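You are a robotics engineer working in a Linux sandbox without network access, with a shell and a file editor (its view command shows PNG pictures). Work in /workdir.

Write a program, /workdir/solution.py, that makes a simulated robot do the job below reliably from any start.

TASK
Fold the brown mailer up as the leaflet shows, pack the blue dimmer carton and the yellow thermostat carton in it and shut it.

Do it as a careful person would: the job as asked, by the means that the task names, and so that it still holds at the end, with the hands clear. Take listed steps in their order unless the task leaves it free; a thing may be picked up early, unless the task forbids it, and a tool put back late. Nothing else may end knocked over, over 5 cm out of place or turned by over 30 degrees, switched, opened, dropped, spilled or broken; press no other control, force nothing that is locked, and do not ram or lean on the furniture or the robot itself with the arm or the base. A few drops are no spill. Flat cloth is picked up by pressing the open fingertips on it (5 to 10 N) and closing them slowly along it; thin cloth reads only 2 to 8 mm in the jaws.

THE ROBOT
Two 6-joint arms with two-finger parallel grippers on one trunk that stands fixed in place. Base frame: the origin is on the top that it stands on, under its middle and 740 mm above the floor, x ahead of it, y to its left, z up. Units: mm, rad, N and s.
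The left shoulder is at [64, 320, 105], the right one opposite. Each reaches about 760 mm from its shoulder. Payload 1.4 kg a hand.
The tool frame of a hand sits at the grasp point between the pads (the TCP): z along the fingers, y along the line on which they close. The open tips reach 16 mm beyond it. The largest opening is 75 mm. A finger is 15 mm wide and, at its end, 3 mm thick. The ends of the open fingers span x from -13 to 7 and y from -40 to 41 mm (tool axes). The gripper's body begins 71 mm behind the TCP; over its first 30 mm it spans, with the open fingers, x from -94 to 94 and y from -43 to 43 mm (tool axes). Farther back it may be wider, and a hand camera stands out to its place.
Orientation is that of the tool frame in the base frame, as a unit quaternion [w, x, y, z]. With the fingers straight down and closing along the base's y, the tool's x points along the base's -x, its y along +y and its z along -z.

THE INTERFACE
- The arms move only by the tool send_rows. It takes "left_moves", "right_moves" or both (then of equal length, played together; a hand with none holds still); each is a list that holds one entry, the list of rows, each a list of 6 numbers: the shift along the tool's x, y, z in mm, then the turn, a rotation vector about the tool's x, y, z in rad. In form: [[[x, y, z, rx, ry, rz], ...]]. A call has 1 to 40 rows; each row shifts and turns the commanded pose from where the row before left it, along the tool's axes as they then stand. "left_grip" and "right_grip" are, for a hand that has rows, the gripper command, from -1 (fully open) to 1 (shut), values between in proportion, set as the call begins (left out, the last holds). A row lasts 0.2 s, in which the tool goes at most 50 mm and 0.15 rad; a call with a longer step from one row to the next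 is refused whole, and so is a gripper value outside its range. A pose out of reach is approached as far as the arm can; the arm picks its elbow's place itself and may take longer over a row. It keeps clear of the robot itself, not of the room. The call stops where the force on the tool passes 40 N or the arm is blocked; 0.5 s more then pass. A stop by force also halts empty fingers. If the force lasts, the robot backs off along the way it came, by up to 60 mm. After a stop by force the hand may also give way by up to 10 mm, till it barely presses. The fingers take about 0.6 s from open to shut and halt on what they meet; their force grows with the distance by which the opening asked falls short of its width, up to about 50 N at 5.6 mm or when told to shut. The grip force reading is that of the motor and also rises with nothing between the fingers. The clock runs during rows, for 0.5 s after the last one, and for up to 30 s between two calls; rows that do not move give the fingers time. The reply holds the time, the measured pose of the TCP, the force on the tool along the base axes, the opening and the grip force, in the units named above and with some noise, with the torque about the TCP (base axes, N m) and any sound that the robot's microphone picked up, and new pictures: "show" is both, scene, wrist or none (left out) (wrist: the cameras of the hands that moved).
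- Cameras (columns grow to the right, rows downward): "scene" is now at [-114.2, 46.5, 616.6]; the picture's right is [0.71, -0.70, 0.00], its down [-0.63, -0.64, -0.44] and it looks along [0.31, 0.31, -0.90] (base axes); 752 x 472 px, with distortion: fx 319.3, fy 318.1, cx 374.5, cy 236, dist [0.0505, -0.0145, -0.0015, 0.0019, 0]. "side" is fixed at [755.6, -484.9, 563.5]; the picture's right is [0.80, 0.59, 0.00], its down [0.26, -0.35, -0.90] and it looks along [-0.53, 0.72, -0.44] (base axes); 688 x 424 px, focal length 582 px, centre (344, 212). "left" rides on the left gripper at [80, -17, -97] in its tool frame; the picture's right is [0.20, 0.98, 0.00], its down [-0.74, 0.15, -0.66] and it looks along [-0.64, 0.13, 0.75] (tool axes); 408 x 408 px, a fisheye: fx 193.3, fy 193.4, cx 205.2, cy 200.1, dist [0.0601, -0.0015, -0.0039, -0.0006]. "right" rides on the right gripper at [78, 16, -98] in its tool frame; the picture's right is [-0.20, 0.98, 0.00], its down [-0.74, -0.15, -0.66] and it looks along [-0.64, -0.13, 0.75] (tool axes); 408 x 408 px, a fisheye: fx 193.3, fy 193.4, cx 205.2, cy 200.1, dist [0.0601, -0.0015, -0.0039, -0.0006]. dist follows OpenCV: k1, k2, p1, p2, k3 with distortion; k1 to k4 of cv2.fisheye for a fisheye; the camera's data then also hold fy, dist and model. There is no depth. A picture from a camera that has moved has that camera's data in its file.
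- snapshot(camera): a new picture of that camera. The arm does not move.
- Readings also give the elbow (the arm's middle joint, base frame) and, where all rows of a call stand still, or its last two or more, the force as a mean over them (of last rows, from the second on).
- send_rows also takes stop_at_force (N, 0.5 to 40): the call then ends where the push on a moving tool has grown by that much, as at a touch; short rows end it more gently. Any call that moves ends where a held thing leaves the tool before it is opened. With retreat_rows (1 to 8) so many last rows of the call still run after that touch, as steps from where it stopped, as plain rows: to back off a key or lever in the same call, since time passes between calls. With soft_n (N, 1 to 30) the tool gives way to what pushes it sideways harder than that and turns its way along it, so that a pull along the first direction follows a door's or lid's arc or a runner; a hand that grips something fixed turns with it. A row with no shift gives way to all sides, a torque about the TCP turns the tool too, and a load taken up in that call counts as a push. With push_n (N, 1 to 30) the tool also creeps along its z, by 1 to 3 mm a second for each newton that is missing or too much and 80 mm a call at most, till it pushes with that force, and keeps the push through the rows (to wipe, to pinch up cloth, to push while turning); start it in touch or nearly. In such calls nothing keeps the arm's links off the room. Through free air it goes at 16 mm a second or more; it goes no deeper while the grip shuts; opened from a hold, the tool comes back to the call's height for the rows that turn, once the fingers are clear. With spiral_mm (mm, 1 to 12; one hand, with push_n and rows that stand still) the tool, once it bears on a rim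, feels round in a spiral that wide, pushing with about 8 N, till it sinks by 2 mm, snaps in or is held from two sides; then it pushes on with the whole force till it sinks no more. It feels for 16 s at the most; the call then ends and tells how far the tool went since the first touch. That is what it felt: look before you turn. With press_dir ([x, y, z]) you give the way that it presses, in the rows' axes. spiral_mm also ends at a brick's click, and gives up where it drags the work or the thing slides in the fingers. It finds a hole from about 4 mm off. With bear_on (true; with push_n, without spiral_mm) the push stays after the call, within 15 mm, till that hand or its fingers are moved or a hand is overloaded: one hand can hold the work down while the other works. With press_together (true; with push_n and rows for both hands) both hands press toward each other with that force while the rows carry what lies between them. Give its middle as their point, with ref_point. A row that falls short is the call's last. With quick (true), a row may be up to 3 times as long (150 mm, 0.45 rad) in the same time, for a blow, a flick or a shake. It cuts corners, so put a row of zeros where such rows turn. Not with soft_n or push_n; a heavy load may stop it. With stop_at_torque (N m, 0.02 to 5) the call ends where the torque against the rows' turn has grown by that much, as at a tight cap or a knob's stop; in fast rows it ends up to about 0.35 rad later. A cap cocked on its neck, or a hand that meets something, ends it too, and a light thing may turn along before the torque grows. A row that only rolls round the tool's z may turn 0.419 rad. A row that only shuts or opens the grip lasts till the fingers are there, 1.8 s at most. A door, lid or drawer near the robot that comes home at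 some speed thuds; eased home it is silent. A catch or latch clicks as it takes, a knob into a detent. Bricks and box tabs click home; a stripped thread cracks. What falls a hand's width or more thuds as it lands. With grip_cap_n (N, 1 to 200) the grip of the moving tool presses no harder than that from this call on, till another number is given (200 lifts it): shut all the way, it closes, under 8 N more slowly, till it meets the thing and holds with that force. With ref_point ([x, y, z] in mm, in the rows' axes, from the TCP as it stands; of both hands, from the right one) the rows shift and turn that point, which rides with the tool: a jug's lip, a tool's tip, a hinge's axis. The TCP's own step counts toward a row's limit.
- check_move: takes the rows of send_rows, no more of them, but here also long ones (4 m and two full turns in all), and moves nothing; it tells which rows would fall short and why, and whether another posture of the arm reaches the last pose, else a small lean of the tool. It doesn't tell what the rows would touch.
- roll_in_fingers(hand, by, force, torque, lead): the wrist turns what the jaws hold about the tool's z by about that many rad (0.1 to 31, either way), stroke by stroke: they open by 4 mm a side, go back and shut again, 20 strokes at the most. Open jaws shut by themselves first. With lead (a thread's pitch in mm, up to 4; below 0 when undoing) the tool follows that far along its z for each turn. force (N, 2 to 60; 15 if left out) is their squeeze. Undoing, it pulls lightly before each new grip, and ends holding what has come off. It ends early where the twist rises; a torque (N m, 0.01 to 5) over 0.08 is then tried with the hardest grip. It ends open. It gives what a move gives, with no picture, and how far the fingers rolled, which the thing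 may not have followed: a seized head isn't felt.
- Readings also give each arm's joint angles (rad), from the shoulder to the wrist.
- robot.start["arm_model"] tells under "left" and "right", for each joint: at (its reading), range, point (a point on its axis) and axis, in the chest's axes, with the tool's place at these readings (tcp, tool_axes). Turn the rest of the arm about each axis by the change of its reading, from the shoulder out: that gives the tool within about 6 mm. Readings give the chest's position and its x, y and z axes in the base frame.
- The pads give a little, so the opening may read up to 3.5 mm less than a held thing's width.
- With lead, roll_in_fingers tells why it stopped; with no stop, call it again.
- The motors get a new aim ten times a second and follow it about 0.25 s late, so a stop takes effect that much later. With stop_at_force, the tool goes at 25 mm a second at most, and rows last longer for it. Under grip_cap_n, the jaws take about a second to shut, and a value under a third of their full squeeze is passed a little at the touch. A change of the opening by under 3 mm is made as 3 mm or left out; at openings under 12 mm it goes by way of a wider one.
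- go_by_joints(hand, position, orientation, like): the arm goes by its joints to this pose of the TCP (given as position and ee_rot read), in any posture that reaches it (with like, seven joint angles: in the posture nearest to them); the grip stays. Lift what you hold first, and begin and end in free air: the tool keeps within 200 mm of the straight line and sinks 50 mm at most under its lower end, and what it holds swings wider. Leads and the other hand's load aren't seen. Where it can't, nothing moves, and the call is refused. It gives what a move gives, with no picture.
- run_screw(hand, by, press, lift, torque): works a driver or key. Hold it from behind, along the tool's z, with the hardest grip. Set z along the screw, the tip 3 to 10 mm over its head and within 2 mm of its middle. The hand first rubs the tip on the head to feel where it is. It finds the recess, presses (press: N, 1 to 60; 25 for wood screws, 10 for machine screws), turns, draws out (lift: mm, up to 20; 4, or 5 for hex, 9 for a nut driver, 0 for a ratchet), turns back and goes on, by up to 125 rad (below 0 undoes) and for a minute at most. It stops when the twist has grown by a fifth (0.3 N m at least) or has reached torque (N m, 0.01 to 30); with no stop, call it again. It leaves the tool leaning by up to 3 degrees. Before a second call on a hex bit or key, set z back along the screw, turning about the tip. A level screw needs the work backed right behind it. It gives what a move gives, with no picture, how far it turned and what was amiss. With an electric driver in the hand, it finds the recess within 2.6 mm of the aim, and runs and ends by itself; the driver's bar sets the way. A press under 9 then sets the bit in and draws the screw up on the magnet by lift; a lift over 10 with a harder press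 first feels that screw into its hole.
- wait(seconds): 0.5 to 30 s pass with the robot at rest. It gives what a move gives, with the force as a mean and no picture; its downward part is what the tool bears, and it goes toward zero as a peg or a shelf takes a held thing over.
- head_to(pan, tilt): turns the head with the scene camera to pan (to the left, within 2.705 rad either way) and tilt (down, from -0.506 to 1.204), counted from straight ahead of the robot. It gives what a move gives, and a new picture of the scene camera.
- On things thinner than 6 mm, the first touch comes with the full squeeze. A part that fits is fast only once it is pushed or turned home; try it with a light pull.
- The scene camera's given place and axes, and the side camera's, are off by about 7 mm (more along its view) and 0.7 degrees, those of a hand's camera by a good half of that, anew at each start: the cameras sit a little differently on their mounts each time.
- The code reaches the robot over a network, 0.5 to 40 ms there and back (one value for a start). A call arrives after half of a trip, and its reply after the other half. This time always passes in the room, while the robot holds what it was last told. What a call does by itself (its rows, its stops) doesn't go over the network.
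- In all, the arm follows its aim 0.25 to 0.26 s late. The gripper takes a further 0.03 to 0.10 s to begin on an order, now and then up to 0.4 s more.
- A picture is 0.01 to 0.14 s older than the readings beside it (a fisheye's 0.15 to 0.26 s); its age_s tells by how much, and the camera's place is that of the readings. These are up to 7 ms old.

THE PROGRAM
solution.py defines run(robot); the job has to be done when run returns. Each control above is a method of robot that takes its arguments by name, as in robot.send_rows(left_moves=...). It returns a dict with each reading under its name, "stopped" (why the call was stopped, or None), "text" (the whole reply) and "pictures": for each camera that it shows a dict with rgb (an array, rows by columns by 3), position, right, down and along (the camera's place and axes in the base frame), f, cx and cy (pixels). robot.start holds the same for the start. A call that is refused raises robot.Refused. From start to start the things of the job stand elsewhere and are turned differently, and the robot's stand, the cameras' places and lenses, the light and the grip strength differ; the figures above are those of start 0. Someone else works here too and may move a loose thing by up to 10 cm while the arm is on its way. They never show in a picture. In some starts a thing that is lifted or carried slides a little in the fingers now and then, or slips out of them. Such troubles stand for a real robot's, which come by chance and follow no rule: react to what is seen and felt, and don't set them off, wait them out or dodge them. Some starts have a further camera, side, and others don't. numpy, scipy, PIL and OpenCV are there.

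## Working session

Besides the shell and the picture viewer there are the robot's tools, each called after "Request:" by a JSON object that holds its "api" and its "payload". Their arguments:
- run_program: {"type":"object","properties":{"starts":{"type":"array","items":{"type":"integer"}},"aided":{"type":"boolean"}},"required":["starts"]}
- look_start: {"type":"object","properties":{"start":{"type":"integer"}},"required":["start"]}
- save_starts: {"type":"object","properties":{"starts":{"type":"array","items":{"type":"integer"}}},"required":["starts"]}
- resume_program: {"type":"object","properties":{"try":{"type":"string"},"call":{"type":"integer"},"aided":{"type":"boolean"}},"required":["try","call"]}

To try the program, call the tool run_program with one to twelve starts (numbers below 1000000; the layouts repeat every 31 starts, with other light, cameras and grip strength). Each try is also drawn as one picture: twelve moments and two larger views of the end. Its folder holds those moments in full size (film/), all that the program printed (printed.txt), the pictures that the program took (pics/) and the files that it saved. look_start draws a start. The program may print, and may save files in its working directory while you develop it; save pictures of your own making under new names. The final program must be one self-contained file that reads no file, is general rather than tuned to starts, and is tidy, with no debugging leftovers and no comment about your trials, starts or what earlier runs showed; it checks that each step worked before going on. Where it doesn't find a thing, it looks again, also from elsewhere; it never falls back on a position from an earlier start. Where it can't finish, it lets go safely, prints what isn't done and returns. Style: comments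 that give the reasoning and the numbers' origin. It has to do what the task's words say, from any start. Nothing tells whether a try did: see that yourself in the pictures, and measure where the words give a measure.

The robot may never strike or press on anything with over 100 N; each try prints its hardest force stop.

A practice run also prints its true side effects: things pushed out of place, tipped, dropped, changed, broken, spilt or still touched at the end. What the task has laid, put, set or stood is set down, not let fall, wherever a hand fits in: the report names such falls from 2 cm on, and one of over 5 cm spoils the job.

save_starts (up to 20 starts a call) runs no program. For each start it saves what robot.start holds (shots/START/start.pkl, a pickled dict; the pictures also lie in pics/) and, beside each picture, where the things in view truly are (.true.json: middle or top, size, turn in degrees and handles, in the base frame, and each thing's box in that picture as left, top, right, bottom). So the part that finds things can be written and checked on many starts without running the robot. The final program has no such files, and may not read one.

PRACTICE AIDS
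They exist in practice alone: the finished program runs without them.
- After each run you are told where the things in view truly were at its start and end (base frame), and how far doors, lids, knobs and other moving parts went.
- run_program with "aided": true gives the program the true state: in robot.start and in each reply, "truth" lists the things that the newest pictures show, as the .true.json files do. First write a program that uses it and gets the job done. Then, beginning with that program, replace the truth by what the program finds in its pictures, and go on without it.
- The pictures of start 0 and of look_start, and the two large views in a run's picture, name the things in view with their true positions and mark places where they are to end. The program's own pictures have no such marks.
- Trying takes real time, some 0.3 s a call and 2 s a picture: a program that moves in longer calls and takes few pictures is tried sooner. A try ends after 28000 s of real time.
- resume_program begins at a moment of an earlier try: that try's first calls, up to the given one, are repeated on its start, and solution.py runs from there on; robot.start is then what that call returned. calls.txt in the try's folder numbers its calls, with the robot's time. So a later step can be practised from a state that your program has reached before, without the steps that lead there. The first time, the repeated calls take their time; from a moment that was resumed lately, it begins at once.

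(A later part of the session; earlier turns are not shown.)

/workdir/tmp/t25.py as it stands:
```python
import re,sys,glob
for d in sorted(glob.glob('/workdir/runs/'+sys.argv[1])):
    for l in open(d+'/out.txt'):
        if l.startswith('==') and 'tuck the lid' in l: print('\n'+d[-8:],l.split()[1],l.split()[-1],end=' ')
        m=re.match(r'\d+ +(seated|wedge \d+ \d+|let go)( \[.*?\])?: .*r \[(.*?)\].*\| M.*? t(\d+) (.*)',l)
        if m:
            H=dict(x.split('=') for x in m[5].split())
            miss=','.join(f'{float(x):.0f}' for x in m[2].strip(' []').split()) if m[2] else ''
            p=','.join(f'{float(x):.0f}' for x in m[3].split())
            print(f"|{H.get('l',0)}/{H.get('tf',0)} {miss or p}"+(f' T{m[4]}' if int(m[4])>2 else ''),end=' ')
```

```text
truly, parts that move: brown mailer front wall turns from 90 (shut) to 0 (open) degrees: 0 at the start, 0 to 137.1 on the way, 89.4 at the end; brown mailer right front ear turns from 90 (shut) to 0 (open) degrees: -0 at the start, -4.7 to 148.2 on the way, 89.5 at the end; brown mailer left front ear turns from 90 (shut) to 0 (open) degrees: -0 at the start, -4.7 to 147.9 on the way, 89.5 at the end; brown mailer right inner wall turns from 90 (shut) to 0 (open) degrees: 0 at the start, 0 to 108.1 on the way, 96.1 at the end; brown mailer right outer wall turns from 90 (shut) to 0 (open) degrees: -0 at the start, -0.1 to 90.4 on the way, 89.6 at the end; brown mailer left outer wall turns from 90 (shut) to 0 (open) degrees: -0 at the start, -0.7 to 90.4 on the way, 89.6 at the end; brown mailer right wall top turns from 90 (shut) to 0 (open) degrees: 0 at the start, -0.6 to 117 on the way, 83.2 at the end; brown mailer left wall top turns from 90 (shut) to 0 (open) degrees: 0 at the start, -0.8 to 125.1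 on the way, 83.7 at the end
The mailer is folded, packed and shut.

start 145: the program ran to its end; ended at 1198 s after 503 calls; force stops 0; side effects: none; picture: runs/097_start145/film.png
truly, at the start (base frame, mm): brown mailer middle [280.0, 204.0, 2.0], turned 60.0 degrees; blue dimmer carton middle [136.0, 603.0, 19.0], turned -171.0 degrees; brown mailer inside top [277.0, 206.0, 3.0], turned 60.0 degrees; yellow thermostat carton middle [150.0, 514.0, 17.0], turned -171.0 degrees; brown mailer right front ear middle [415.0, 260.0, 2.0], turned to -0.0 degrees (shut 90.0, open 0.0); brown mailer right outer wall middle [342.0, 312.0, 2.0], turned to -0.0 degrees (shut 90.0, open 0.0); brown mailer right wall top middle [360.0, 342.0, 2.0], turned to 0.0 degrees (shut 90.0, open 0.0); brown mailer right inner wall middle [377.0, 372.0, 2.0], turned to 0.0 degrees (shut 90.0, open 0.0); brown mailer front wall middle [358.0, 159.0, 2.0], turned to 0.0 degrees (shut 90.0, open 0.0); brown mailer right back ear middle [261.0, 349.0, 2.0], turned to 0.0 degrees (shut 90.0, open 0.0); brown mailer back wall middle [201.0, 249.0, 2.0], turned to -0.0 degrees (shut 90.0, open 0.0); brown mailer right lid wing middle [176.0, 385.0, 2.0], turned to 0.0 degrees (shut 90.0, open 0.0); brown mailer left front ear middle [299.0, 58.0, 2.0], turned to -0.0 degrees (shut 90.0, open 0.0); brown mailer left outer wall middle [218.0, 95.0, 2.0], turned to -0.0 degrees (shut 90.0, open 0.0); brown mailer lid middle [124.0, 293.0, 2.0], turned to -0.0 degrees (shut 90.0, open 0.0); brown mailer left back ear middle [145.0, 147.0, 2.0], turned to 0.0 degrees (shut 90.0, open 0.0)
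truly, at the end (base frame, mm): brown mailer middle [293.0, 10.0, 2.0], turned -88.0 degrees; blue dimmer carton middle [298.0, -19.0, 14.0], turned 180.0 degrees; brown mailer inside top [297.0, 11.0, 3.0], turned -88.0 degrees; yellow thermostat carton middle [294.0, 46.0, 12.0], turned -180.0 degrees; order board middle [143.0, 565.0, 4.0], turned -171.0 degrees; brown mailer left wall top middle [290.0, 101.0, 65.0], turned to 83.1 degrees (shut 90.0, open 0.0); brown mailer left front ear middle [257.0, 100.0, 32.0], turned to 89.5 degrees (shut 90.0, open 0.0); brown mailer left outer wall middle [290.0, 104.0, 33.0], turned to 89.6 degrees (shut 90.0, open 0.0); brown mailer left inner wall middle [290.0, 97.0, 34.0], turned to 96.2 degrees (shut 90.0, open 0.0); brown mailer right wall top middle [295.0, -80.0, 65.0], turned to 87.0 degrees (shut 90.0, open 0.0); brown mailer left back ear middle [322.0, 102.0, 31.0], turned to 89.5 degrees (shut 90.0, open 0.0); brown mailer right front ear middle [262.0, -81.0, 32.0], turned to 89.5 degrees (shut 90.0, open 0.0); brown mailer left lid wing middle [291.0, 88.0, 39.0], turned to 101.0 degrees (shut 90.0, open 0.0); brown mailer right outer wall middle [295.0, -83.0, 33.0], turned to 89.6 degrees (shut 90.0, open 0.0); brown mailer right inner wall middle [295.0, -76.0, 34.0], turned to 92.3 degrees (shut 90.0, open 0.0); brown mailer right back ear middle [328.0, -79.0, 31.0], turned to 89.5 degrees (shut 90.0, open 0.0)
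truly, parts that move: brown mailer right front ear turns from 90 (shut) to 0 (open) degrees: -0 at the start, -68 to 150.4 on the way, 89.5 at the end; brown mailer right outer wall turns from 90 (shut) to 0 (open) degrees: -0 at the start, -0.1 to 90.4 on the way, 89.6 at the end; brown mailer right wall top turns from 90 (shut) to 0 (open) degrees: 0 at the start, -2.5 to 120.1 on the way, 87 at the end; brown mailer right inner wall turns from 90 (shut) to 0 (open) degrees: 0 at the start, 0 to 108.9 on the way, 92.3 at the end; brown mailer front wall turns from 90 (shut) to 0 (open) degrees: 0 at the start, 0 to 159.3 on the way, 89.4 at the end; brown mailer right back ear turns from 90 (shut) to 0 (open) degrees: 0 at the start, -72.8 to 114.1 on the way, 89.5 at the end; brown mailer back wall turns from 90 (shut) to 0 (open) degrees: -0 at the start, -0 to 161.1 on the way, 91 at the end; brown mailer right lid wing turns from 90 (shut) to 0 (open) degrees: 0 at the start, -1.7 to 172 on the way, 103 at the end
The mailer is folded, packed and shut.

start 148: the program ran to its end; ended at 1208 s after 502 calls; force stops 0; side effects: none; picture: runs/097_start148/film.png
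truly, at the start (base frame, mm): brown mailer middle [263.0, 214.0, 2.0], turned 70.0 degrees; blue dimmer carton middle [185.0, 575.0, 19.0], turned -28.0 degrees; brown mailer inside top [260.0, 215.0, 3.0], turned 70.0 degrees; yellow thermostat carton middle [226.0, 655.0, 17.0], turned -28.0 degrees; brown mailer right front ear middle [387.0, 292.0, 2.0], turned to -0.0 degrees (shut 90.0, open 0.0); brown mailer right outer wall middle [306.0, 331.0, 2.0], turned to -0.0 degrees (shut 90.0, open 0.0); brown mailer right wall top middle [318.0, 364.0, 2.0], turned to 0.0 degrees (shut 90.0, open 0.0); brown mailer right inner wall middle [330.0, 396.0, 2.0], turned to 0.0 degrees (shut 90.0, open 0.0); brown mailer front wall middle [348.0, 183.0, 2.0], turned to 0.0 degrees (shut 90.0, open 0.0); brown mailer right back ear middle [220.0, 354.0, 2.0], turned to 0.0 degrees (shut 90.0, open 0.0); brown mailer back wall middle [178.0, 245.0, 2.0], turned to -0.0 degrees (shut 90.0, open 0.0); brown mailer left front ear middle [307.0, 74.0, 2.0], turned to -0.0 degrees (shut 90.0, open 0.0); brown mailer left outer wall middle [220.0, 97.0, 2.0], turned to -0.0 degrees (shut 90.0, open 0.0); brown mailer right lid wing middle [130.0, 375.0, 2.0], turned to 0.0 degrees (shut 90.0, open 0.0); brown mailer left wall top middle [208.0, 64.0, 2.0], turned to 0.0 degrees (shut 90.0, open 0.0); brown mailer lid middle [95.0, 276.0, 2.0], turned to -0.0 degrees (shut 90.0, open 0.0)
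truly, at the end (base frame, mm): brown mailer middle [300.0, -8.0, 2.0], turned -85.0 degrees; blue dimmer carton middle [302.0, -37.0, 14.0], turned -175.0 degrees; brown mailer inside top [304.0, -8.0, 3.0], turned -85.0 degrees; yellow thermostat carton middle [300.0, 31.0, 12.0], turned 4.0 degrees; order board middle [204.0, 614.0, 4.0], turned -28.0 degrees; brown mailer right front ear middle [275.0, -100.0, 32.0], turned to 89.5 degrees (shut 90.0, open 0.0); brown mailer right wall top middle [308.0, -98.0, 65.0], turned to 84.7 degrees (shut 90.0, open 0.0); brown mailer right outer wall middle [308.0, -101.0, 33.0], turned to 89.6 degrees (shut 90.0, open 0.0); brown mailer right inner wall middle [307.0, -94.0, 34.0], turned to 94.6 degrees (shut 90.0, open 0.0); brown mailer left wall top middle [293.0, 82.0, 65.0], turned to 83.3 degrees (shut 90.0, open 0.0); brown mailer left outer wall middle [293.0, 85.0, 33.0], turned to 89.6 degrees (shut 90.0, open 0.0); brown mailer left front ear middle [260.0, 79.0, 32.0], turned to 89.5 degrees (shut 90.0, open 0.0); brown mailer right lid wing middle [307.0, -84.0, 39.0], turned to 103.0 degrees (shut 90.0, open 0.0); brown mailer right back ear middle [340.0, -95.0, 31.0], turned to 89.5 degrees (shut 90.0, open 0.0); brown mailer left inner wall middle [294.0, 78.0, 34.0], turned to 96.0 degrees (shut 90.0, open 0.0); brown mailer left back ear middle [325.0, 84.0, 31.0], turned to 89.5 degrees (shut 90.0, open 0.0)
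truly, parts that move: brown mailer right front ear turns from 90 (shut) to 0 (open) degrees: -0 at the start, -68.8 to 152.5 on the way, 89.5 at the end; brown mailer right outer wall turns from 90 (shut) to 0 (open) degrees: -0 at the start, -0.1 to 90.4 on the way, 89.6 at the end; brown mailer right wall top turns from 90 (shut) to 0 (open) degrees: 0 at the start, -2.1 to 122 on the way, 84.7 at the end; brown mailer right inner wall turns from 90 (shut) to 0 (open) degrees: 0 at the start, 0 to 109.2 on the way, 94.6 at the end; brown mailer front wall turns from 90 (shut) to 0 (open) degrees: 0 at the start, 0 to 159.4 on the way, 89.5 at the end; brown mailer right back ear turns from 90 (shut) to 0 (open) degrees: 0 at the start, -72.1 to 144.6 on the way, 89.5 at the end; brown mailer back wall turns from 90 (shut) to 0 (open) degrees: -0 at the start, -0 to 161 on the way, 90.9 at the end; brown mailer left front ear turns from 90 (shut) to 0 (open) degrees: -0 at the start, -72.5 to 154.7 on the way, 89.5 at the end
The mailer is folded, packed and shut.

start 155: the program ran to its end; ended at 1255 s after 538 calls; force stops 0; side effects: none; picture: runs/097_start155/film.png
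truly, at the start (base frame, mm): brown mailer middle [206.0, 159.0, 2.0], turned 79.0 degrees; blue dimmer carton middle [198.0, 539.0, 19.0], turned -170.0 degrees; brown mailer inside top [202.0, 159.0, 3.0], turned 79.0 degrees; yellow thermostat carton middle [213.0, 451.0, 17.0], turned -170.0 degrees; order board middle [205.0, 497.0, 4.0], turned -170.0 degrees; brown mailer right inner wall middle [244.0, 349.0, 2.0], turned to 0.0 degrees (shut 90.0, open 0.0); brown mailer right lid wing middle [50.0, 298.0, 2.0], turned to 0.0 degrees (shut 90.0, open 0.0); brown mailer right back ear middle [141.0, 290.0, 2.0], turned to 0.0 degrees (shut 90.0, open 0.0); brown mailer right wall top middle [238.0, 315.0, 2.0], turned to 0.0 degrees (shut 90.0, open 0.0); brown mailer left front ear middle [270.0, 27.0, 2.0], turned to -0.0 degrees (shut 90.0, open 0.0); brown mailer left inner wall middle [167.0, -32.0, 2.0], turned to 0.0 degrees (shut 90.0, open 0.0); brown mailer right outer wall middle [231.0, 281.0, 2.0], turned to -0.0 degrees (shut 90.0, open 0.0); brown mailer left wall top middle [174.0, 2.0, 2.0], turned to 0.0 degrees (shut 90.0, open 0.0); brown mailer left outer wall middle [181.0, 36.0, 2.0], turned to -0.0 degrees (shut 90.0, open 0.0); brown mailer right front ear middle [316.0, 255.0, 2.0], turned to -0.0 degrees (shut 90.0, open 0.0); brown mailer lid middle [30.0, 194.0, 2.0], turned to -0.0 degrees (shut 90.0, open 0.0)
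truly, at the end (base frame, mm): brown mailer middle [260.0, 0.0, 2.0], turned -87.0 degrees; blue dimmer carton middle [253.0, -30.0, 14.0], turned -176.0 degrees; brown mailer inside top [264.0, 0.0, 3.0], turned -87.0 degrees; yellow thermostat carton middle [260.0, 38.0, 12.0], turned -177.0 degrees; order board middle [209.0, 501.0, 4.0], turned -170.0 degrees; brown mailer left wall top middle [256.0, 90.0, 65.0], turned to 83.2 degrees (shut 90.0, open 0.0); brown mailer right wall top middle [264.0, -90.0, 65.0], turned to 81.4 degrees (shut 90.0, open 0.0); brown mailer left outer wall middle [255.0, 93.0, 33.0], turned to 89.6 degrees (shut 90.0, open 0.0); brown mailer right outer wall middle [265.0, -94.0, 33.0], turned to 89.6 degrees (shut 90.0, open 0.0); brown mailer right front ear middle [231.0, -92.0, 32.0], turned to 89.5 degrees (shut 90.0, open 0.0); brown mailer left front ear middle [222.0, 88.0, 32.0], turned to 89.5 degrees (shut 90.0, open 0.0); brown mailer left back ear middle [288.0, 91.0, 31.0], turned to 89.5 degrees (shut 90.0, open 0.0); brown mailer left inner wall middle [256.0, 86.0, 34.0], turned to 96.1 degrees (shut 90.0, open 0.0); brown mailer right inner wall middle [264.0, -86.0, 35.0], turned to 97.9 degrees (shut 90.0, open 0.0); brown mailer right back ear middle [296.0, -89.0, 31.0], turned to 89.5 degrees (shut 90.0, open 0.0); brown mailer left lid wing middle [257.0, 77.0, 39.0], turned to 101.0 degrees (shut 90.0, open 0.0)
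truly, parts that move: brown mailer right inner wall turns from 90 (shut) to 0 (open) degrees: 0 at the start, 0 to 109.6 on the way, 97.9 at the end; brown mailer right lid wing turns from 90 (shut) to 0 (open) degrees: 0 at the start, -1.5 to 172 on the way, 103.1 at the end; brown mailer right back ear turns from 90 (shut) to 0 (open) degrees: 0 at the start, -67.5 to 147.6 on the way, 89.5 at the end; brown mailer right wall top turns from 90 (shut) to 0 (open) degrees: 0 at the start, -1.2 to 125.8 on the way, 81.4 at the end; brown mailer left front ear turns from 90 (shut) to 0 (open) degrees: -0 at the start, -72.5 to 155 on the way, 89.5 at the end; brown mailer left inner wall turns from 90 (shut) to 0 (open) degrees: 0 at the start, 0 to 110.2 on the way, 96.1 at the end; brown mailer right outer wall turns from 90 (shut) to 0 (open) degrees: -0 at the start, -1.8 to 90.4 on the way, 89.6 at the end; brown mailer left wall top turns from 90 (shut) to 0 (open) degrees: 0 at the start, -0.4 to 125.8 on the way, 83.2 at the end
The mailer is folded, packed and shut.

start 157: the program ran to its end; ended at 1209 s after 518 calls; force stops 0; side effects: none; picture: runs/097_start157/film.png
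truly, at the start (base frame, mm): brown mailer middle [145.0, -9.0, 2.0], turned -97.0 degrees; blue dimmer carton middle [310.0, -353.0, 19.0], turned 162.0 degrees; brown mailer inside top [149.0, -9.0, 3.0], turned -97.0 degrees; yellow thermostat carton middle [282.0, -438.0, 17.0], turned 162.0 degrees; order board middle [297.0, -394.0, 4.0], turned 162.0 degrees; brown mailer left lid wing middle [336.0, 75.0, 2.0], turned to 0.0 degrees (shut 90.0, open 0.0); brown mailer left back ear middle [247.0, 96.0, 2.0], turned to 0.0 degrees (shut 90.0, open 0.0); brown mailer left inner wall middle [168.0, 184.0, 2.0], turned to 0.0 degrees (shut 90.0, open 0.0); brown mailer left wall top middle [164.0, 150.0, 2.0], turned to 0.0 degrees (shut 90.0, open 0.0); brown mailer left outer wall middle [160.0, 115.0, 2.0], turned to -0.0 degrees (shut 90.0, open 0.0); mailer leaflet middle [540.0, -6.0, 133.0], turned -98.0 degrees; brown mailer lid middle [324.0, -30.0, 2.0], turned to -0.0 degrees (shut 90.0, open 0.0); brown mailer tuck flap middle [408.0, -39.0, 2.0], turned to -0.0 degrees (shut 90.0, open 0.0); brown mailer right inner wall middle [123.0, -202.0, 2.0], turned to 0.0 degrees (shut 90.0, open 0.0); brown mailer back wall middle [235.0, -19.0, 2.0], turned to -0.0 degrees (shut 90.0, open 0.0); brown mailer left front ear middle [70.0, 117.0, 2.0], turned to -0.0 degrees (shut 90.0, open 0.0)
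truly, at the end (base frame, mm): brown mailer middle [304.0, 2.0, 2.0], turned -86.0 degrees; blue dimmer carton middle [314.0, -23.0, 14.0], turned -174.0 degrees; brown mailer inside top [308.0, 3.0, 3.0], turned -86.0 degrees; yellow thermostat carton middle [312.0, 41.0, 12.0], turned -177.0 degrees; order board middle [307.0, -400.0, 4.0], turned 163.0 degrees; brown mailer left wall top middle [298.0, 92.0, 65.0], turned to 86.1 degrees (shut 90.0, open 0.0); brown mailer left outer wall middle [298.0, 96.0, 33.0], turned to 89.6 degrees (shut 90.0, open 0.0); brown mailer left front ear middle [265.0, 90.0, 32.0], turned to 89.5 degrees (shut 90.0, open 0.0); brown mailer right wall top middle [310.0, -88.0, 65.0], turned to 82.2 degrees (shut 90.0, open 0.0); brown mailer right outer wall middle [311.0, -91.0, 33.0], turned to 89.6 degrees (shut 90.0, open 0.0); brown mailer left inner wall middle [299.0, 89.0, 34.0], turned to 93.3 degrees (shut 90.0, open 0.0); brown mailer left back ear middle [330.0, 94.0, 31.0], turned to 89.5 degrees (shut 90.0, open 0.0); brown mailer right inner wall middle [310.0, -84.0, 34.0], turned to 97.1 degrees (shut 90.0, open 0.0); brown mailer left lid wing middle [300.0, 80.0, 39.0], turned to 101.0 degrees (shut 90.0, open 0.0); brown mailer right lid wing middle [310.0, -74.0, 39.0], turned to 103.0 degrees (shut 90.0, open 0.0); brown mailer right back ear middle [343.0, -85.0, 31.0], turned to 89.5 degrees (shut 90.0, open 0.0)
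truly, parts that move: brown mailer left lid wing turns from 90 (shut) to 0 (open) degrees: 0 at the start, -0.5 to 172 on the way, 101 at the end; brown mailer left back ear turns from 90 (shut) to 0 (open) degrees: 0 at the start, -52.1 to 144 on the way, 89.5 at the end; brown mailer left inner wall turns from 90 (shut) to 0 (open) degrees: 0 at the start, 0 to 105.4 on the way, 93.3 at the end; brown mailer left wall top turns from 90 (shut) to 0 (open) degrees: 0 at the start, -2.7 to 116.9 on the way, 86.1 at the end; brown mailer left outer wall turns from 90 (shut) to 0 (open) degrees: -0 at the start, -0.1 to 90.4 on the way, 89.6 at the end; brown mailer lid turns from 90 (shut) to 0 (open) degrees: -0 at the start, -4.6 to 91.2 on the way, 91.1 at the end; brown mailer tuck flap turns from 90 (shut) to 0 (open) degrees: -0 at the start, -1.1 to 122.7 on the way, 88.5 at the end; brown mailer right inner wall turns from 90 (shut) to 0 (open) degrees: 0 at the start, -0.3 to 111 on the way, 97.1 at the end
The mailer is folded, packed and shut.

start 158: the program ran to its end; ended at 1271 s after 540 calls; force stops 0; side effects: none; picture: runs/097_start158/film.png
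truly, at the start (base frame, mm): brown mailer middle [200.0, -86.0, 2.0], turned 121.0 degrees; blue dimmer carton middle [177.0, 238.0, 19.0], turned -86.0 degrees; brown mailer inside top [197.0, -88.0, 3.0], turned 121.0 degrees; yellow thermostat carton middle [267.0, 244.0, 17.0], turned -86.0 degrees; brown mailer left inner wall middle [300.0, -253.0, 2.0], turned to 0.0 degrees (shut 90.0, open 0.0); brown mailer left wall top middle [282.0, -223.0, 2.0], turned to 0.0 degrees (shut 90.0, open 0.0); brown mailer left front ear middle [336.0, -140.0, 2.0], turned to -0.0 degrees (shut 90.0, open 0.0); brown mailer left outer wall middle [264.0, -194.0, 2.0], turned to -0.0 degrees (shut 90.0, open 0.0); order board middle [220.0, 241.0, 4.0], turned -86.0 degrees; brown mailer left back ear middle [183.0, -232.0, 2.0], turned to 0.0 degrees (shut 90.0, open 0.0); brown mailer front wall middle [278.0, -40.0, 2.0], turned to 0.0 degrees (shut 90.0, open 0.0); brown mailer right front ear middle [218.0, 59.0, 2.0], turned to -0.0 degrees (shut 90.0, open 0.0); brown mailer left lid wing middle [99.0, -269.0, 2.0], turned to 0.0 degrees (shut 90.0, open 0.0); brown mailer back wall middle [122.0, -132.0, 2.0], turned to -0.0 degrees (shut 90.0, open 0.0); brown mailer right inner wall middle [101.0, 81.0, 2.0], turned to 0.0 degrees (shut 90.0, open 0.0); brown mailer right wall top middle [119.0, 51.0, 2.0], turned to 0.0 degrees (shut 90.0, open 0.0)
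truly, at the end (base frame, mm): brown mailer middle [308.0, 7.0, 2.0], turned -91.0 degrees; blue dimmer carton middle [314.0, -24.0, 14.0], turned -2.0 degrees; brown mailer inside top [312.0, 7.0, 3.0], turned -91.0 degrees; yellow thermostat carton middle [313.0, 42.0, 12.0], turned -1.0 degrees; order board middle [220.0, 241.0, 4.0], turned -86.0 degrees; brown mailer left wall top middle [310.0, 97.0, 65.0], turned to 86.4 degrees (shut 90.0, open 0.0); brown mailer left front ear middle [277.0, 98.0, 32.0], turned to 89.5 degrees (shut 90.0, open 0.0); brown mailer left outer wall middle [310.0, 101.0, 33.0], turned to 89.6 degrees (shut 90.0, open 0.0); brown mailer left inner wall middle [310.0, 93.0, 34.0], turned to 92.9 degrees (shut 90.0, open 0.0); brown mailer right wall top middle [307.0, -83.0, 65.0], turned to 82.1 degrees (shut 90.0, open 0.0); brown mailer right front ear middle [274.0, -82.0, 32.0], turned to 89.5 degrees (shut 90.0, open 0.0); brown mailer right outer wall middle [307.0, -86.0, 33.0], turned to 89.6 degrees (shut 90.0, open 0.0); brown mailer left lid wing middle [311.0, 85.0, 39.0], turned to 101.0 degrees (shut 90.0, open 0.0); brown mailer left back ear middle [342.0, 97.0, 31.0], turned to 89.5 degrees (shut 90.0, open 0.0); brown mailer right inner wall middle [307.0, -79.0, 34.0], turned to 97.2 degrees (shut 90.0, open 0.0); brown mailer right back ear middle [339.0, -84.0, 31.0], turned to 89.5 degrees (shut 90.0, open 0.0)
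truly, parts that move: brown mailer left inner wall turns from 90 (shut) to 0 (open) degrees: 0 at the start, 0 to 106.9 on the way, 92.9 at the end; brown mailer left wall top turns from 90 (shut) to 0 (open) degrees: 0 at the start, -1 to 113.8 on the way, 86.4 at the end; brown mailer left front ear turns from 90 (shut) to 0 (open) degrees: -0 at the start, -70 to 153.2 on the way, 89.5 at the end; brown mailer left outer wall turns from 90 (shut) to 0 (open) degrees: -0 at the start, -0.1 to 90.4 on the way, 89.6 at the end; brown mailer left back ear turns from 90 (shut) to 0 (open) degrees: 0 at the start, -70.2 to 152 on the way, 89.5 at the end; brown mailer front wall turns from 90 (shut) to 0 (open) degrees: 0 at the start, 0 to 159.5 on the way, 89.3 at the end; brown mailer right front ear turns from 90 (shut) to 0 (open) degrees: -0 at the start, -72.8 to 153.2 on the way, 89.5 at the end; brown mailer left lid wing turns from 90 (shut) to 0 (open) degrees: 0 at the start, -1.4 to 172 on the way, 101 at the end
The mailer is folded, packed and shut.

start 160: the program ran to its end; ended at 1155 s after 492 calls; force stops 0; side effects: none; picture: runs/097_start160/film.png
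truly, at the start (base frame, mm): brown mailer middle [211.0, 176.0, 2.0], turned 97.0 degrees; blue dimmer carton middle [249.0, 595.0, 19.0], turned 123.0 degrees; brown mailer inside top [207.0, 175.0, 3.0], turned 97.0 degrees; yellow thermostat carton middle [173.0, 546.0, 17.0], turned 123.0 degrees; brown mailer right front ear middle [284.0, 302.0, 2.0], turned to -0.0 degrees (shut 90.0, open 0.0); brown mailer front wall middle [300.0, 187.0, 2.0], turned to 0.0 degrees (shut 90.0, open 0.0); brown mailer right outer wall middle [195.0, 300.0, 2.0], turned to -0.0 degrees (shut 90.0, open 0.0); brown mailer right wall top middle [191.0, 335.0, 2.0], turned to 0.0 degrees (shut 90.0, open 0.0); brown mailer right inner wall middle [186.0, 369.0, 2.0], turned to 0.0 degrees (shut 90.0, open 0.0); brown mailer left front ear middle [314.0, 72.0, 2.0], turned to -0.0 degrees (shut 90.0, open 0.0); brown mailer right back ear middle [108.0, 280.0, 2.0], turned to 0.0 degrees (shut 90.0, open 0.0); brown mailer left outer wall middle [226.0, 52.0, 2.0], turned to -0.0 degrees (shut 90.0, open 0.0); brown mailer back wall middle [121.0, 165.0, 2.0], turned to -0.0 degrees (shut 90.0, open 0.0); brown mailer left wall top middle [231.0, 17.0, 2.0], turned to 0.0 degrees (shut 90.0, open 0.0); brown mailer left inner wall middle [235.0, -17.0, 2.0], turned to 0.0 degrees (shut 90.0, open 0.0); order board middle [212.0, 571.0, 4.0], turned 123.0 degrees
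truly, at the end (base frame, mm): brown mailer middle [293.0, -13.0, 2.0], turned -89.0 degrees; blue dimmer carton middle [285.0, -42.0, 14.0], turned 1.0 degrees; brown mailer inside top [297.0, -13.0, 3.0], turned -89.0 degrees; yellow thermostat carton middle [284.0, 23.0, 12.0], turned 3.0 degrees; order board middle [212.0, 572.0, 4.0], turned 123.0 degrees; brown mailer right wall top middle [295.0, -103.0, 65.0], turned to 85.8 degrees (shut 90.0, open 0.0); brown mailer right front ear middle [262.0, -104.0, 32.0], turned to 89.5 degrees (shut 90.0, open 0.0); brown mailer right outer wall middle [295.0, -107.0, 33.0], turned to 89.6 degrees (shut 90.0, open 0.0); brown mailer right inner wall middle [295.0, -100.0, 34.0], turned to 93.5 degrees (shut 90.0, open 0.0); brown mailer right back ear middle [327.0, -102.0, 31.0], turned to 89.5 degrees (shut 90.0, open 0.0); brown mailer right lid wing middle [295.0, -90.0, 39.0], turned to 103.1 degrees (shut 90.0, open 0.0); brown mailer left wall top middle [291.0, 77.0, 65.0], turned to 82.0 degrees (shut 90.0, open 0.0); brown mailer left front ear middle [257.0, 76.0, 32.0], turned to 89.5 degrees (shut 90.0, open 0.0); brown mailer left outer wall middle [291.0, 80.0, 33.0], turned to 89.6 degrees (shut 90.0, open 0.0); brown mailer left inner wall middle [291.0, 73.0, 34.0], turned to 97.2 degrees (shut 90.0, open 0.0); brown mailer left back ear middle [323.0, 78.0, 31.0], turned to 89.5 degrees (shut 90.0, open 0.0)
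truly, parts that move: brown mailer right front ear turns from 90 (shut) to 0 (open) degrees: -0 at the start, -71.5 to 153.4 on the way, 89.5 at the end; brown mailer front wall turns from 90 (shut) to 0 (open) degrees: 0 at the start, 0 to 159.1 on the way, 89.2 at the end; brown mailer right outer wall turns from 90 (shut) to 0 (open) degrees: -0 at the start, -0.1 to 90.4 on the way, 89.6 at the end; brown mailer right wall top turns from 90 (shut) to 0 (open) degrees: 0 at the start, -1.2 to 124.7 on the way, 85.8 at the end; brown mailer right inner wall turns from 90 (shut) to 0 (open) degrees: 0 at the start, 0 to 108.5 on the way, 93.5 at the end; brown mailer left front ear turns from 90 (shut) to 0 (open) degrees: -0 at the start, -69.2 to 155.6 on the way, 89.5 at the end; brown mailer right back ear turns from 90 (shut) to 0 (open) degrees: 0 at the start, -71.7 to 143.7 on the way, 89.5 at the end; brown mailer left outer wall turns from 90 (shut) to 0 (open) degrees: -0 at the start, -0.1 to 90.2 on the way, 89.6 at the end
The mailer is folded, packed and shut.

start 166: the program ran to its end; ended at 1221 s after 515 calls; force stops 0; side effects: none; picture: runs/097_start166/film.png
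truly, at the start (base frame, mm): brown mailer middle [239.0, 215.0, 2.0], turned 95.0 degrees; blue dimmer carton middle [122.0, 601.0, 19.0], turned 165.0 degrees; brown mailer inside top [235.0, 215.0, 3.0], turned 95.0 degrees; yellow thermostat carton middle [98.0, 514.0, 17.0], turned 165.0 degrees; brown mailer right front ear middle [318.0, 338.0, 2.0], turned to -0.0 degrees (shut 90.0, open 0.0); brown mailer front wall middle [329.0, 223.0, 2.0], turned to 0.0 degrees (shut 90.0, open 0.0); brown mailer right outer wall middle [228.0, 340.0, 2.0], turned to -0.0 degrees (shut 90.0, open 0.0); brown mailer right wall top middle [225.0, 374.0, 2.0], turned to 0.0 degrees (shut 90.0, open 0.0); brown mailer left front ear middle [338.0, 107.0, 2.0], turned to -0.0 degrees (shut 90.0, open 0.0); brown mailer right inner wall middle [222.0, 408.0, 2.0], turned to 0.0 degrees (shut 90.0, open 0.0); brown mailer left outer wall middle [249.0, 90.0, 2.0], turned to -0.0 degrees (shut 90.0, open 0.0); brown mailer right back ear middle [140.0, 323.0, 2.0], turned to 0.0 degrees (shut 90.0, open 0.0); brown mailer back wall middle [148.0, 207.0, 2.0], turned to -0.0 degrees (shut 90.0, open 0.0); brown mailer left wall top middle [252.0, 56.0, 2.0], turned to 0.0 degrees (shut 90.0, open 0.0); brown mailer left inner wall middle [255.0, 22.0, 2.0], turned to 0.0 degrees (shut 90.0, open 0.0); brown mailer left back ear middle [160.0, 92.0, 2.0], turned to 0.0 degrees (shut 90.0, open 0.0)
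truly, at the end (base frame, mm): brown mailer middle [245.0, -13.0, 2.0], turned -87.0 degrees; blue dimmer carton middle [239.0, -41.0, 14.0], turned 4.0 degrees; brown mailer inside top [249.0, -13.0, 3.0], turned -87.0 degrees; yellow thermostat carton middle [239.0, 23.0, 12.0], turned 3.0 degrees; order board middle [110.0, 559.0, 4.0], turned 165.0 degrees; brown mailer right wall top middle [250.0, -103.0, 65.0], turned to 85.3 degrees (shut 90.0, open 0.0); brown mailer right outer wall middle [250.0, -107.0, 33.0], turned to 89.6 degrees (shut 90.0, open 0.0); brown mailer right inner wall middle [250.0, -100.0, 34.0], turned to 94.0 degrees (shut 90.0, open 0.0); brown mailer right back ear middle [282.0, -102.0, 31.0], turned to 89.5 degrees (shut 90.0, open 0.0); brown mailer right lid wing middle [250.0, -90.0, 39.0], turned to 103.1 degrees (shut 90.0, open 0.0); brown mailer left wall top middle [240.0, 77.0, 65.0], turned to 81.9 degrees (shut 90.0, open 0.0); brown mailer left outer wall middle [240.0, 80.0, 33.0], turned to 89.6 degrees (shut 90.0, open 0.0); brown mailer left back ear middle [272.0, 78.0, 31.0], turned to 89.5 degrees (shut 90.0, open 0.0); brown mailer left front ear middle [207.0, 75.0, 32.0], turned to 89.5 degrees (shut 90.0, open 0.0); brown mailer left inner wall middle [240.0, 73.0, 34.0], turned to 97.3 degrees (shut 90.0, open 0.0); brown mailer left lid wing middle [241.0, 64.0, 39.0], turned to 101.1 degrees (shut 90.0, open 0.0)
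truly, parts that move: brown mailer right front ear turns from 90 (shut) to 0 (open) degrees: -0 at the start, -71.8 to 153.9 on the way, 89.5 at the end; brown mailer front wall turns from 90 (shut) to 0 (open) degrees: 0 at the start, 0 to 159.1 on the way, 89.3 at the end; brown mailer right outer wall turns from 90 (shut) to 0 (open) degrees: -0 at the start, -0.1 to 90.4 on the way, 89.6 at the end; brown mailer right wall top turns from 90 (shut) to 0 (open) degrees: 0 at the start, -2.7 to 117.2 on the way, 85.3 at the end; brown mailer left front ear turns from 90 (shut) to 0 (open) degrees: -0 at the start, -68.5 to 152.6 on the way, 89.5 at the end; brown mailer right inner wall turns from 90 (shut) to 0 (open) degrees: 0 at the start, 0 to 110.1 on the way, 94 at the end; brown mailer left outer wall turns from 90 (shut) to 0 (open) degrees: -0 at the start, -1.6 to 90.3 on the way, 89.6 at the end; brown mailer right back ear turns from 90 (shut) to 0 (open) degrees: 0 at the start, -71.2 to 146 on the way, 89.5 at the end
The mailer is folded, packed and shut.

start 169: the program ran to its end; ended at 1219 s after 522 calls; force stops 0; side effects: none; picture: runs/097_start169/film.png
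truly, at the start (base frame, mm): brown mailer middle [229.0, 222.0, 2.0], turned 94.0 degrees; blue dimmer carton middle [-5.0, 542.0, 19.0], turned -92.0 degrees; brown mailer inside top [225.0, 222.0, 3.0], turned 94.0 degrees; yellow thermostat carton middle [84.0, 539.0, 17.0], turned -92.0 degrees; brown mailer right front ear middle [309.0, 344.0, 2.0], turned to -0.0 degrees (shut 90.0, open 0.0); brown mailer front wall middle [319.0, 228.0, 2.0], turned to 0.0 degrees (shut 90.0, open 0.0); brown mailer right outer wall middle [220.0, 347.0, 2.0], turned to -0.0 degrees (shut 90.0, open 0.0); brown mailer left front ear middle [326.0, 113.0, 2.0], turned to -0.0 degrees (shut 90.0, open 0.0); brown mailer right wall top middle [217.0, 381.0, 2.0], turned to 0.0 degrees (shut 90.0, open 0.0); brown mailer right inner wall middle [215.0, 416.0, 2.0], turned to 0.0 degrees (shut 90.0, open 0.0); brown mailer left outer wall middle [238.0, 97.0, 2.0], turned to -0.0 degrees (shut 90.0, open 0.0); brown mailer right back ear middle [131.0, 331.0, 2.0], turned to 0.0 degrees (shut 90.0, open 0.0); brown mailer back wall middle [138.0, 215.0, 2.0], turned to -0.0 degrees (shut 90.0, open 0.0); brown mailer left wall top middle [240.0, 63.0, 2.0], turned to 0.0 degrees (shut 90.0, open 0.0); brown mailer left inner wall middle [243.0, 28.0, 2.0], turned to 0.0 degrees (shut 90.0, open 0.0); brown mailer left back ear middle [148.0, 100.0, 2.0], turned to 0.0 degrees (shut 90.0, open 0.0)
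truly, at the end (base frame, mm): brown mailer middle [257.0, -8.0, 2.0], turned -87.0 degrees; brown mailer inside top [261.0, -8.0, 3.0], turned -87.0 degrees; yellow thermostat carton middle [262.0, 30.0, 12.0], turned -178.0 degrees; order board middle [35.0, 557.0, 4.0], turned -92.0 degrees; brown mailer right wall top middle [261.0, -99.0, 65.0], turned to 85.1 degrees (shut 90.0, open 0.0); brown mailer right outer wall middle [261.0, -102.0, 33.0], turned to 89.6 degrees (shut 90.0, open 0.0); brown mailer right inner wall middle [261.0, -95.0, 34.0], turned to 94.2 degrees (shut 90.0, open 0.0); brown mailer right back ear middle [293.0, -97.0, 31.0], turned to 89.5 degrees (shut 90.0, open 0.0); brown mailer right lid wing middle [261.0, -85.0, 39.0], turned to 103.0 degrees (shut 90.0, open 0.0); brown mailer left wall top middle [253.0, 82.0, 65.0], turned to 83.2 degrees (shut 90.0, open 0.0); brown mailer left outer wall middle [253.0, 85.0, 33.0], turned to 89.6 degrees (shut 90.0, open 0.0); brown mailer left front ear middle [220.0, 80.0, 32.0], turned to 89.5 degrees (shut 90.0, open 0.0); brown mailer left back ear middle [285.0, 83.0, 31.0], turned to 89.5 degrees (shut 90.0, open 0.0); brown mailer left inner wall middle [253.0, 78.0, 34.0], turned to 96.1 degrees (shut 90.0, open 0.0); brown mailer left lid wing middle [255.0, 69.0, 39.0], turned to 101.1 degrees (shut 90.0, open 0.0); brown mailer lid middle [258.0, -8.0, 62.0], turned to 91.3 degrees (shut 90.0, open 0.0)
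truly, parts that move: brown mailer right front ear turns from 90 (shut) to 0 (open) degrees: -0 at the start, -73 to 152.4 on the way, 89.5 at the end; brown mailer front wall turns from 90 (shut) to 0 (open) degrees: 0 at the start, 0 to 159.5 on the way, 89.4 at the end; brown mailer right outer wall turns from 90 (shut) to 0 (open) degrees: -0 at the start, -0.1 to 90.4 on the way, 89.6 at the end; brown mailer left front ear turns from 90 (shut) to 0 (open) degrees: -0 at the start, -70.9 to 157.1 on the way, 89.5 at the end; brown mailer right wall top turns from 90 (shut) to 0 (open) degrees: 0 at the start, -2.7 to 119.4 on the way, 85.1 at the end; brown mailer right inner wall turns from 90 (shut) to 0 (open) degrees: 0 at the start, -0.1 to 110.9 on the way, 94.2 at the end; brown mailer left outer wall turns from 90 (shut) to 0 (open) degrees: -0 at the start, -1.7 to 90.4 on the way, 89.6 at the end; brown mailer right back ear turns from 90 (shut) to 0 (open) degrees: 0 at the start, -72.2 to 144.2 on the way, 89.5 at the end
The mailer is folded, packed and shut.

start 178: the program ran to its end; ended at 1227 s after 527 calls; force stops 0; side effects: none; picture: runs/097_start178/film.png
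truly, at the start (base frame, mm): brown mailer middle [261.0, -120.0, 2.0], turned 70.0 degrees; blue dimmer carton middle [240.0, 269.0, 19.0], turned 167.0 degrees; brown mailer inside top [257.0, -119.0, 3.0], turned 70.0 degrees; yellow thermostat carton middle [220.0, 181.0, 17.0], turned 167.0 degrees; brown mailer left front ear middle [306.0, -259.0, 2.0], turned to -0.0 degrees (shut 90.0, open 0.0); brown mailer front wall middle [346.0, -150.0, 2.0], turned to 0.0 degrees (shut 90.0, open 0.0); order board middle [231.0, 227.0, 4.0], turned 167.0 degrees; brown mailer left outer wall middle [219.0, -238.0, 2.0], turned to -0.0 degrees (shut 90.0, open 0.0); brown mailer left wall top middle [207.0, -271.0, 2.0], turned to 0.0 degrees (shut 90.0, open 0.0); brown mailer left inner wall middle [196.0, -303.0, 2.0], turned to 0.0 degrees (shut 90.0, open 0.0); brown mailer right inner wall middle [325.0, 63.0, 2.0], turned to 0.0 degrees (shut 90.0, open 0.0); brown mailer right front ear middle [383.0, -40.0, 2.0], turned to -0.0 degrees (shut 90.0, open 0.0); brown mailer right wall top middle [314.0, 31.0, 2.0], turned to 0.0 degrees (shut 90.0, open 0.0); brown mailer left back ear middle [138.0, -200.0, 2.0], turned to 0.0 degrees (shut 90.0, open 0.0); brown mailer back wall middle [175.0, -90.0, 2.0], turned to -0.0 degrees (shut 90.0, open 0.0); brown mailer right outer wall middle [302.0, -2.0, 2.0], turned to -0.0 degrees (shut 90.0, open 0.0)
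truly, at the end (base frame, mm): brown mailer middle [286.0, -11.0, 2.0], turned -86.0 degrees; blue dimmer carton middle [298.0, -44.0, 14.0], turned 179.0 degrees; brown mailer inside top [290.0, -10.0, 3.0], turned -86.0 degrees; yellow thermostat carton middle [291.0, 25.0, 12.0], turned -178.0 degrees; order board middle [234.0, 225.0, 4.0], turned 167.0 degrees; brown mailer right wall top middle [293.0, -101.0, 65.0], turned to 82.9 degrees (shut 90.0, open 0.0); brown mailer right front ear middle [260.0, -103.0, 32.0], turned to 89.5 degrees (shut 90.0, open 0.0); brown mailer right outer wall middle [293.0, -104.0, 33.0], turned to 89.6 degrees (shut 90.0, open 0.0); brown mailer right inner wall middle [293.0, -97.0, 34.0], turned to 96.4 degrees (shut 90.0, open 0.0); brown mailer left wall top middle [280.0, 79.0, 65.0], turned to 82.4 degrees (shut 90.0, open 0.0); brown mailer right lid wing middle [292.0, -87.0, 39.0], turned to 103.0 degrees (shut 90.0, open 0.0); brown mailer right back ear middle [325.0, -98.0, 31.0], turned to 89.5 degrees (shut 90.0, open 0.0); brown mailer left outer wall middle [280.0, 83.0, 33.0], turned to 89.6 degrees (shut 90.0, open 0.0); brown mailer left front ear middle [247.0, 77.0, 32.0], turned to 89.5 degrees (shut 90.0, open 0.0); brown mailer left inner wall middle [280.0, 75.0, 34.0], turned to 96.9 degrees (shut 90.0, open 0.0); brown mailer left back ear middle [312.0, 81.0, 31.0], turned to 89.5 degrees (shut 90.0, open 0.0)
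truly, parts that move: brown mailer left front ear turns from 90 (shut) to 0 (open) degrees: -0 at the start, -41.1 to 144.3 on the way, 89.5 at the end; brown mailer front wall turns from 90 (shut) to 0 (open) degrees: 0 at the start, 0 to 150.2 on the way, 89.3 at the end; brown mailer left outer wall turns from 90 (shut) to 0 (open) degrees: -0 at the start, -0.6 to 90.4 on the way, 89.6 at the end; brown mailer left wall top turns from 90 (shut) to 0 (open) degrees: 0 at the start, -1.9 to 98 on the way, 82.4 at the end; brown mailer left inner wall turns from 90 (shut) to 0 (open) degrees: 0 at the start, 0 to 103.5 on the way, 96.9 at the end; brown mailer right inner wall turns from 90 (shut) to 0 (open) degrees: 0 at the start, 0 to 108.7 on the way, 96.4 at the end; brown mailer right front ear turns from 90 (shut) to 0 (open) degrees: -0 at the start, -41.1 to 149.9 on the way, 89.5 at the end; brown mailer right wall top turns from 90 (shut) to 0 (open) degrees: 0 at the start, 0 to 125.8 on the way, 82.9 at the end
The mailer is folded, packed and shut.
```

```bash
cd /workdir && for d in runs/097_*; do echo "-- $d"; grep "^##\|#[2-5]\|!!\|EXC" $d/out.txt | cut -c1-150; done; python3 tmp/t25.py 'runs/097_*'
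```

```text
-- runs/097_start109
  !! call 349 roll the left side wall over: stopped in row 3 (left hand): the held thing left the tool; the commanded pose is now the measured one
  !! call 474 tuck the lid in: stopped in row 4 (right hand): the held thing left the tool; the commanded pose is now the measured one
  !! call 479 tuck the lid in: stopped in row 6 (right hand): the held thing left the tool; the commanded pose is now the measured one
## The mailer is folded, packed and shut.
-- runs/097_start139
## the hands cannot slide the blank
## the hands cannot slide the blank
## the hands cannot slide the blank
## the hands cannot slide the blank
== 261 t694 fold the left ears in #2
== 405 t1090 fold the left ears in #3
  !! call 422 fold the left ears in: stopped in row 4 (right hand): the force on the tool passed its limit at 40 N (the readings are from after the st
## stopped in row 4 (right hand): the force on the tool passed its limit at 40 N (the readings are from after the stop); the commanded pose is now the
== 442 t1177 right the long walls #2
== 465 t1252 fold the left ears in #4
## the yellow thermostat carton cannot be found
== 634 t1630 pack the yellow thermostat carton #2
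## the yellow thermostat carton cannot be found
== 674 t1711 pack the yellow thermostat carton #3
  !! call 708 fold the wings and the tuck: right hand out of reach, approached as far as the arm can: row 2 (row 2: joint 5 at its end (1 is at the sh
  !! call 710 fold the wings and the tuck: right hand out of reach, approached as far as the arm can: row 1 (row 1: joint 5 at its end (1 is at the sh
## a hand fell short of its way
== 726 t1843 fold the wings and the tuck #2
  !! call 744 fold the wings and the tuck: right hand out of reach, approached as far as the arm can: row 8 (row 8: joint 2 at its end (1 is at the sh
  !! call 746 fold the wings and the tuck: right hand out of reach, approached as far as the arm can: row 1 (row 1: joint 2 at its end (1 is at the sh
## The mailer is folded, packed and shut.
-- runs/097_start142
  !! call 333 roll the left side wall over: stopped in row 4 (left hand): the held thing left the tool; the commanded pose is now the measured one
  !! call 341 roll the left side wall over: stopped in row 3 (left hand): the held thing left the tool; the commanded pose is now the measured one
  !! call 377 roll the right side wall over: stopped in row 2 (right hand): the held thing left the tool; the commanded pose is now the measured one
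  !! call 497 tuck the lid in: stopped in row 2 (right hand): the held thing left the tool; the commanded pose is now the measured one
== 508 t1197 tuck the lid in #2
## the mailer has been moved
== 524 t1243 tuck the lid in #3
== 541 t1287 press the lid shut #2
## The mailer is folded, packed and shut.
-- runs/097_start145
  !! call 485 tuck the lid in: stopped in row 4 (right hand): the held thing left the tool; the commanded pose is now the measured one
## The mailer is folded, packed and shut.
-- runs/097_start148
  !! call 293 roll the left side wall over: stopped in row 4 (left hand): the held thing left the tool; the commanded pose is now the measured one
== 477 t1139 tuck the lid in #2
## The mailer is folded, packed and shut.
-- runs/097_start155
  !! call 383 roll the right side wall over: stopped in row 3 (right hand): the held thing left the tool; the commanded pose is now the measured one
  !! call 521 tuck the lid in: stopped in row 5 (right hand): the held thing left the tool; the commanded pose is now the measured one
## The mailer is folded, packed and shut.
-- runs/097_start157
  !! call 125 raise the front wall: left hand out of reach, approached as far as the arm can: row 13 (row 13: the arm would meet the robot's body; sho
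  !! call 335 roll the right side wall over: stopped in row 4 (right hand): the held thing left the tool; the commanded pose is now the measured one
  !! call 386 roll the left side wall over: stopped in row 1 (left hand): the held thing left the tool; the commanded pose is now the measured one
  !! call 495 tuck the lid in: stopped in row 4 (right hand): the held thing left the tool; the commanded pose is now the measured one
  !! call 501 tuck the lid in: stopped in row 5 (right hand): the held thing left the tool; the commanded pose is now the measured one
## The mailer is folded, packed and shut.
-- runs/097_start158
  !! call 347 roll the left side wall over: stopped in row 3 (left hand): the held thing left the tool; the commanded pose is now the measured one
  !! call 415 pack the blue dimmer carton: left hand out of reach, approached as far as the arm can: row 2 (row 2: the arm would meet the robot's body
  !! call 417 pack the blue dimmer carton: left hand out of reach, approached as far as the arm can: row 3 (row 3: the arm would meet the robot's body
  !! call 418 pack the blue dimmer carton: left hand out of reach, approached as far as the arm can: row 1 (row 1: the arm would meet the robot's body
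  !! call 419 pack the blue dimmer carton: left hand out of reach, approached as far as the arm can: row 1 (row 1: the arm would meet the robot's body
## a hand fell short of its way
== 425 t988 pack the blue dimmer carton #2
  !! call 519 tuck the lid in: stopped in row 6 (right hand): the held thing left the tool; the commanded pose is now the measured one
## The mailer is folded, packed and shut.
-- runs/097_start160
  !! call 475 tuck the lid in: stopped in row 4 (right hand): the held thing left the tool; the commanded pose is now the measured one
## The mailer is folded, packed and shut.
-- runs/097_start166
  !! call 492 tuck the lid in: stopped in row 4 (right hand): the held thing left the tool; the commanded pose is now the measured one
  !! call 497 tuck the lid in: stopped in row 6 (right hand): the held thing left the tool; the commanded pose is now the measured one
## The mailer is folded, packed and shut.
-- runs/097_start169
  !! call 344 roll the left side wall over: stopped in row 5 (left hand): the held thing left the tool; the commanded pose is now the measured one
  !! call 503 tuck the lid in: stopped in row 3 (right hand): the held thing left the tool; the commanded pose is now the measured one
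## The mailer is folded, packed and shut.
-- runs/097_start178
  !! call 331 roll the left side wall over: stopped in row 4 (left hand): the held thing left the tool; the commanded pose is now the measured one
  !! call 504 tuck the lid in: stopped in row 4 (right hand): the held thing left the tool; the commanded pose is now the measured one
  !! call 509 tuck the lid in: stopped in row 5 (right hand): the held thing left the tool; the commanded pose is now the measured one
## The mailer is folded, packed and shut.
```

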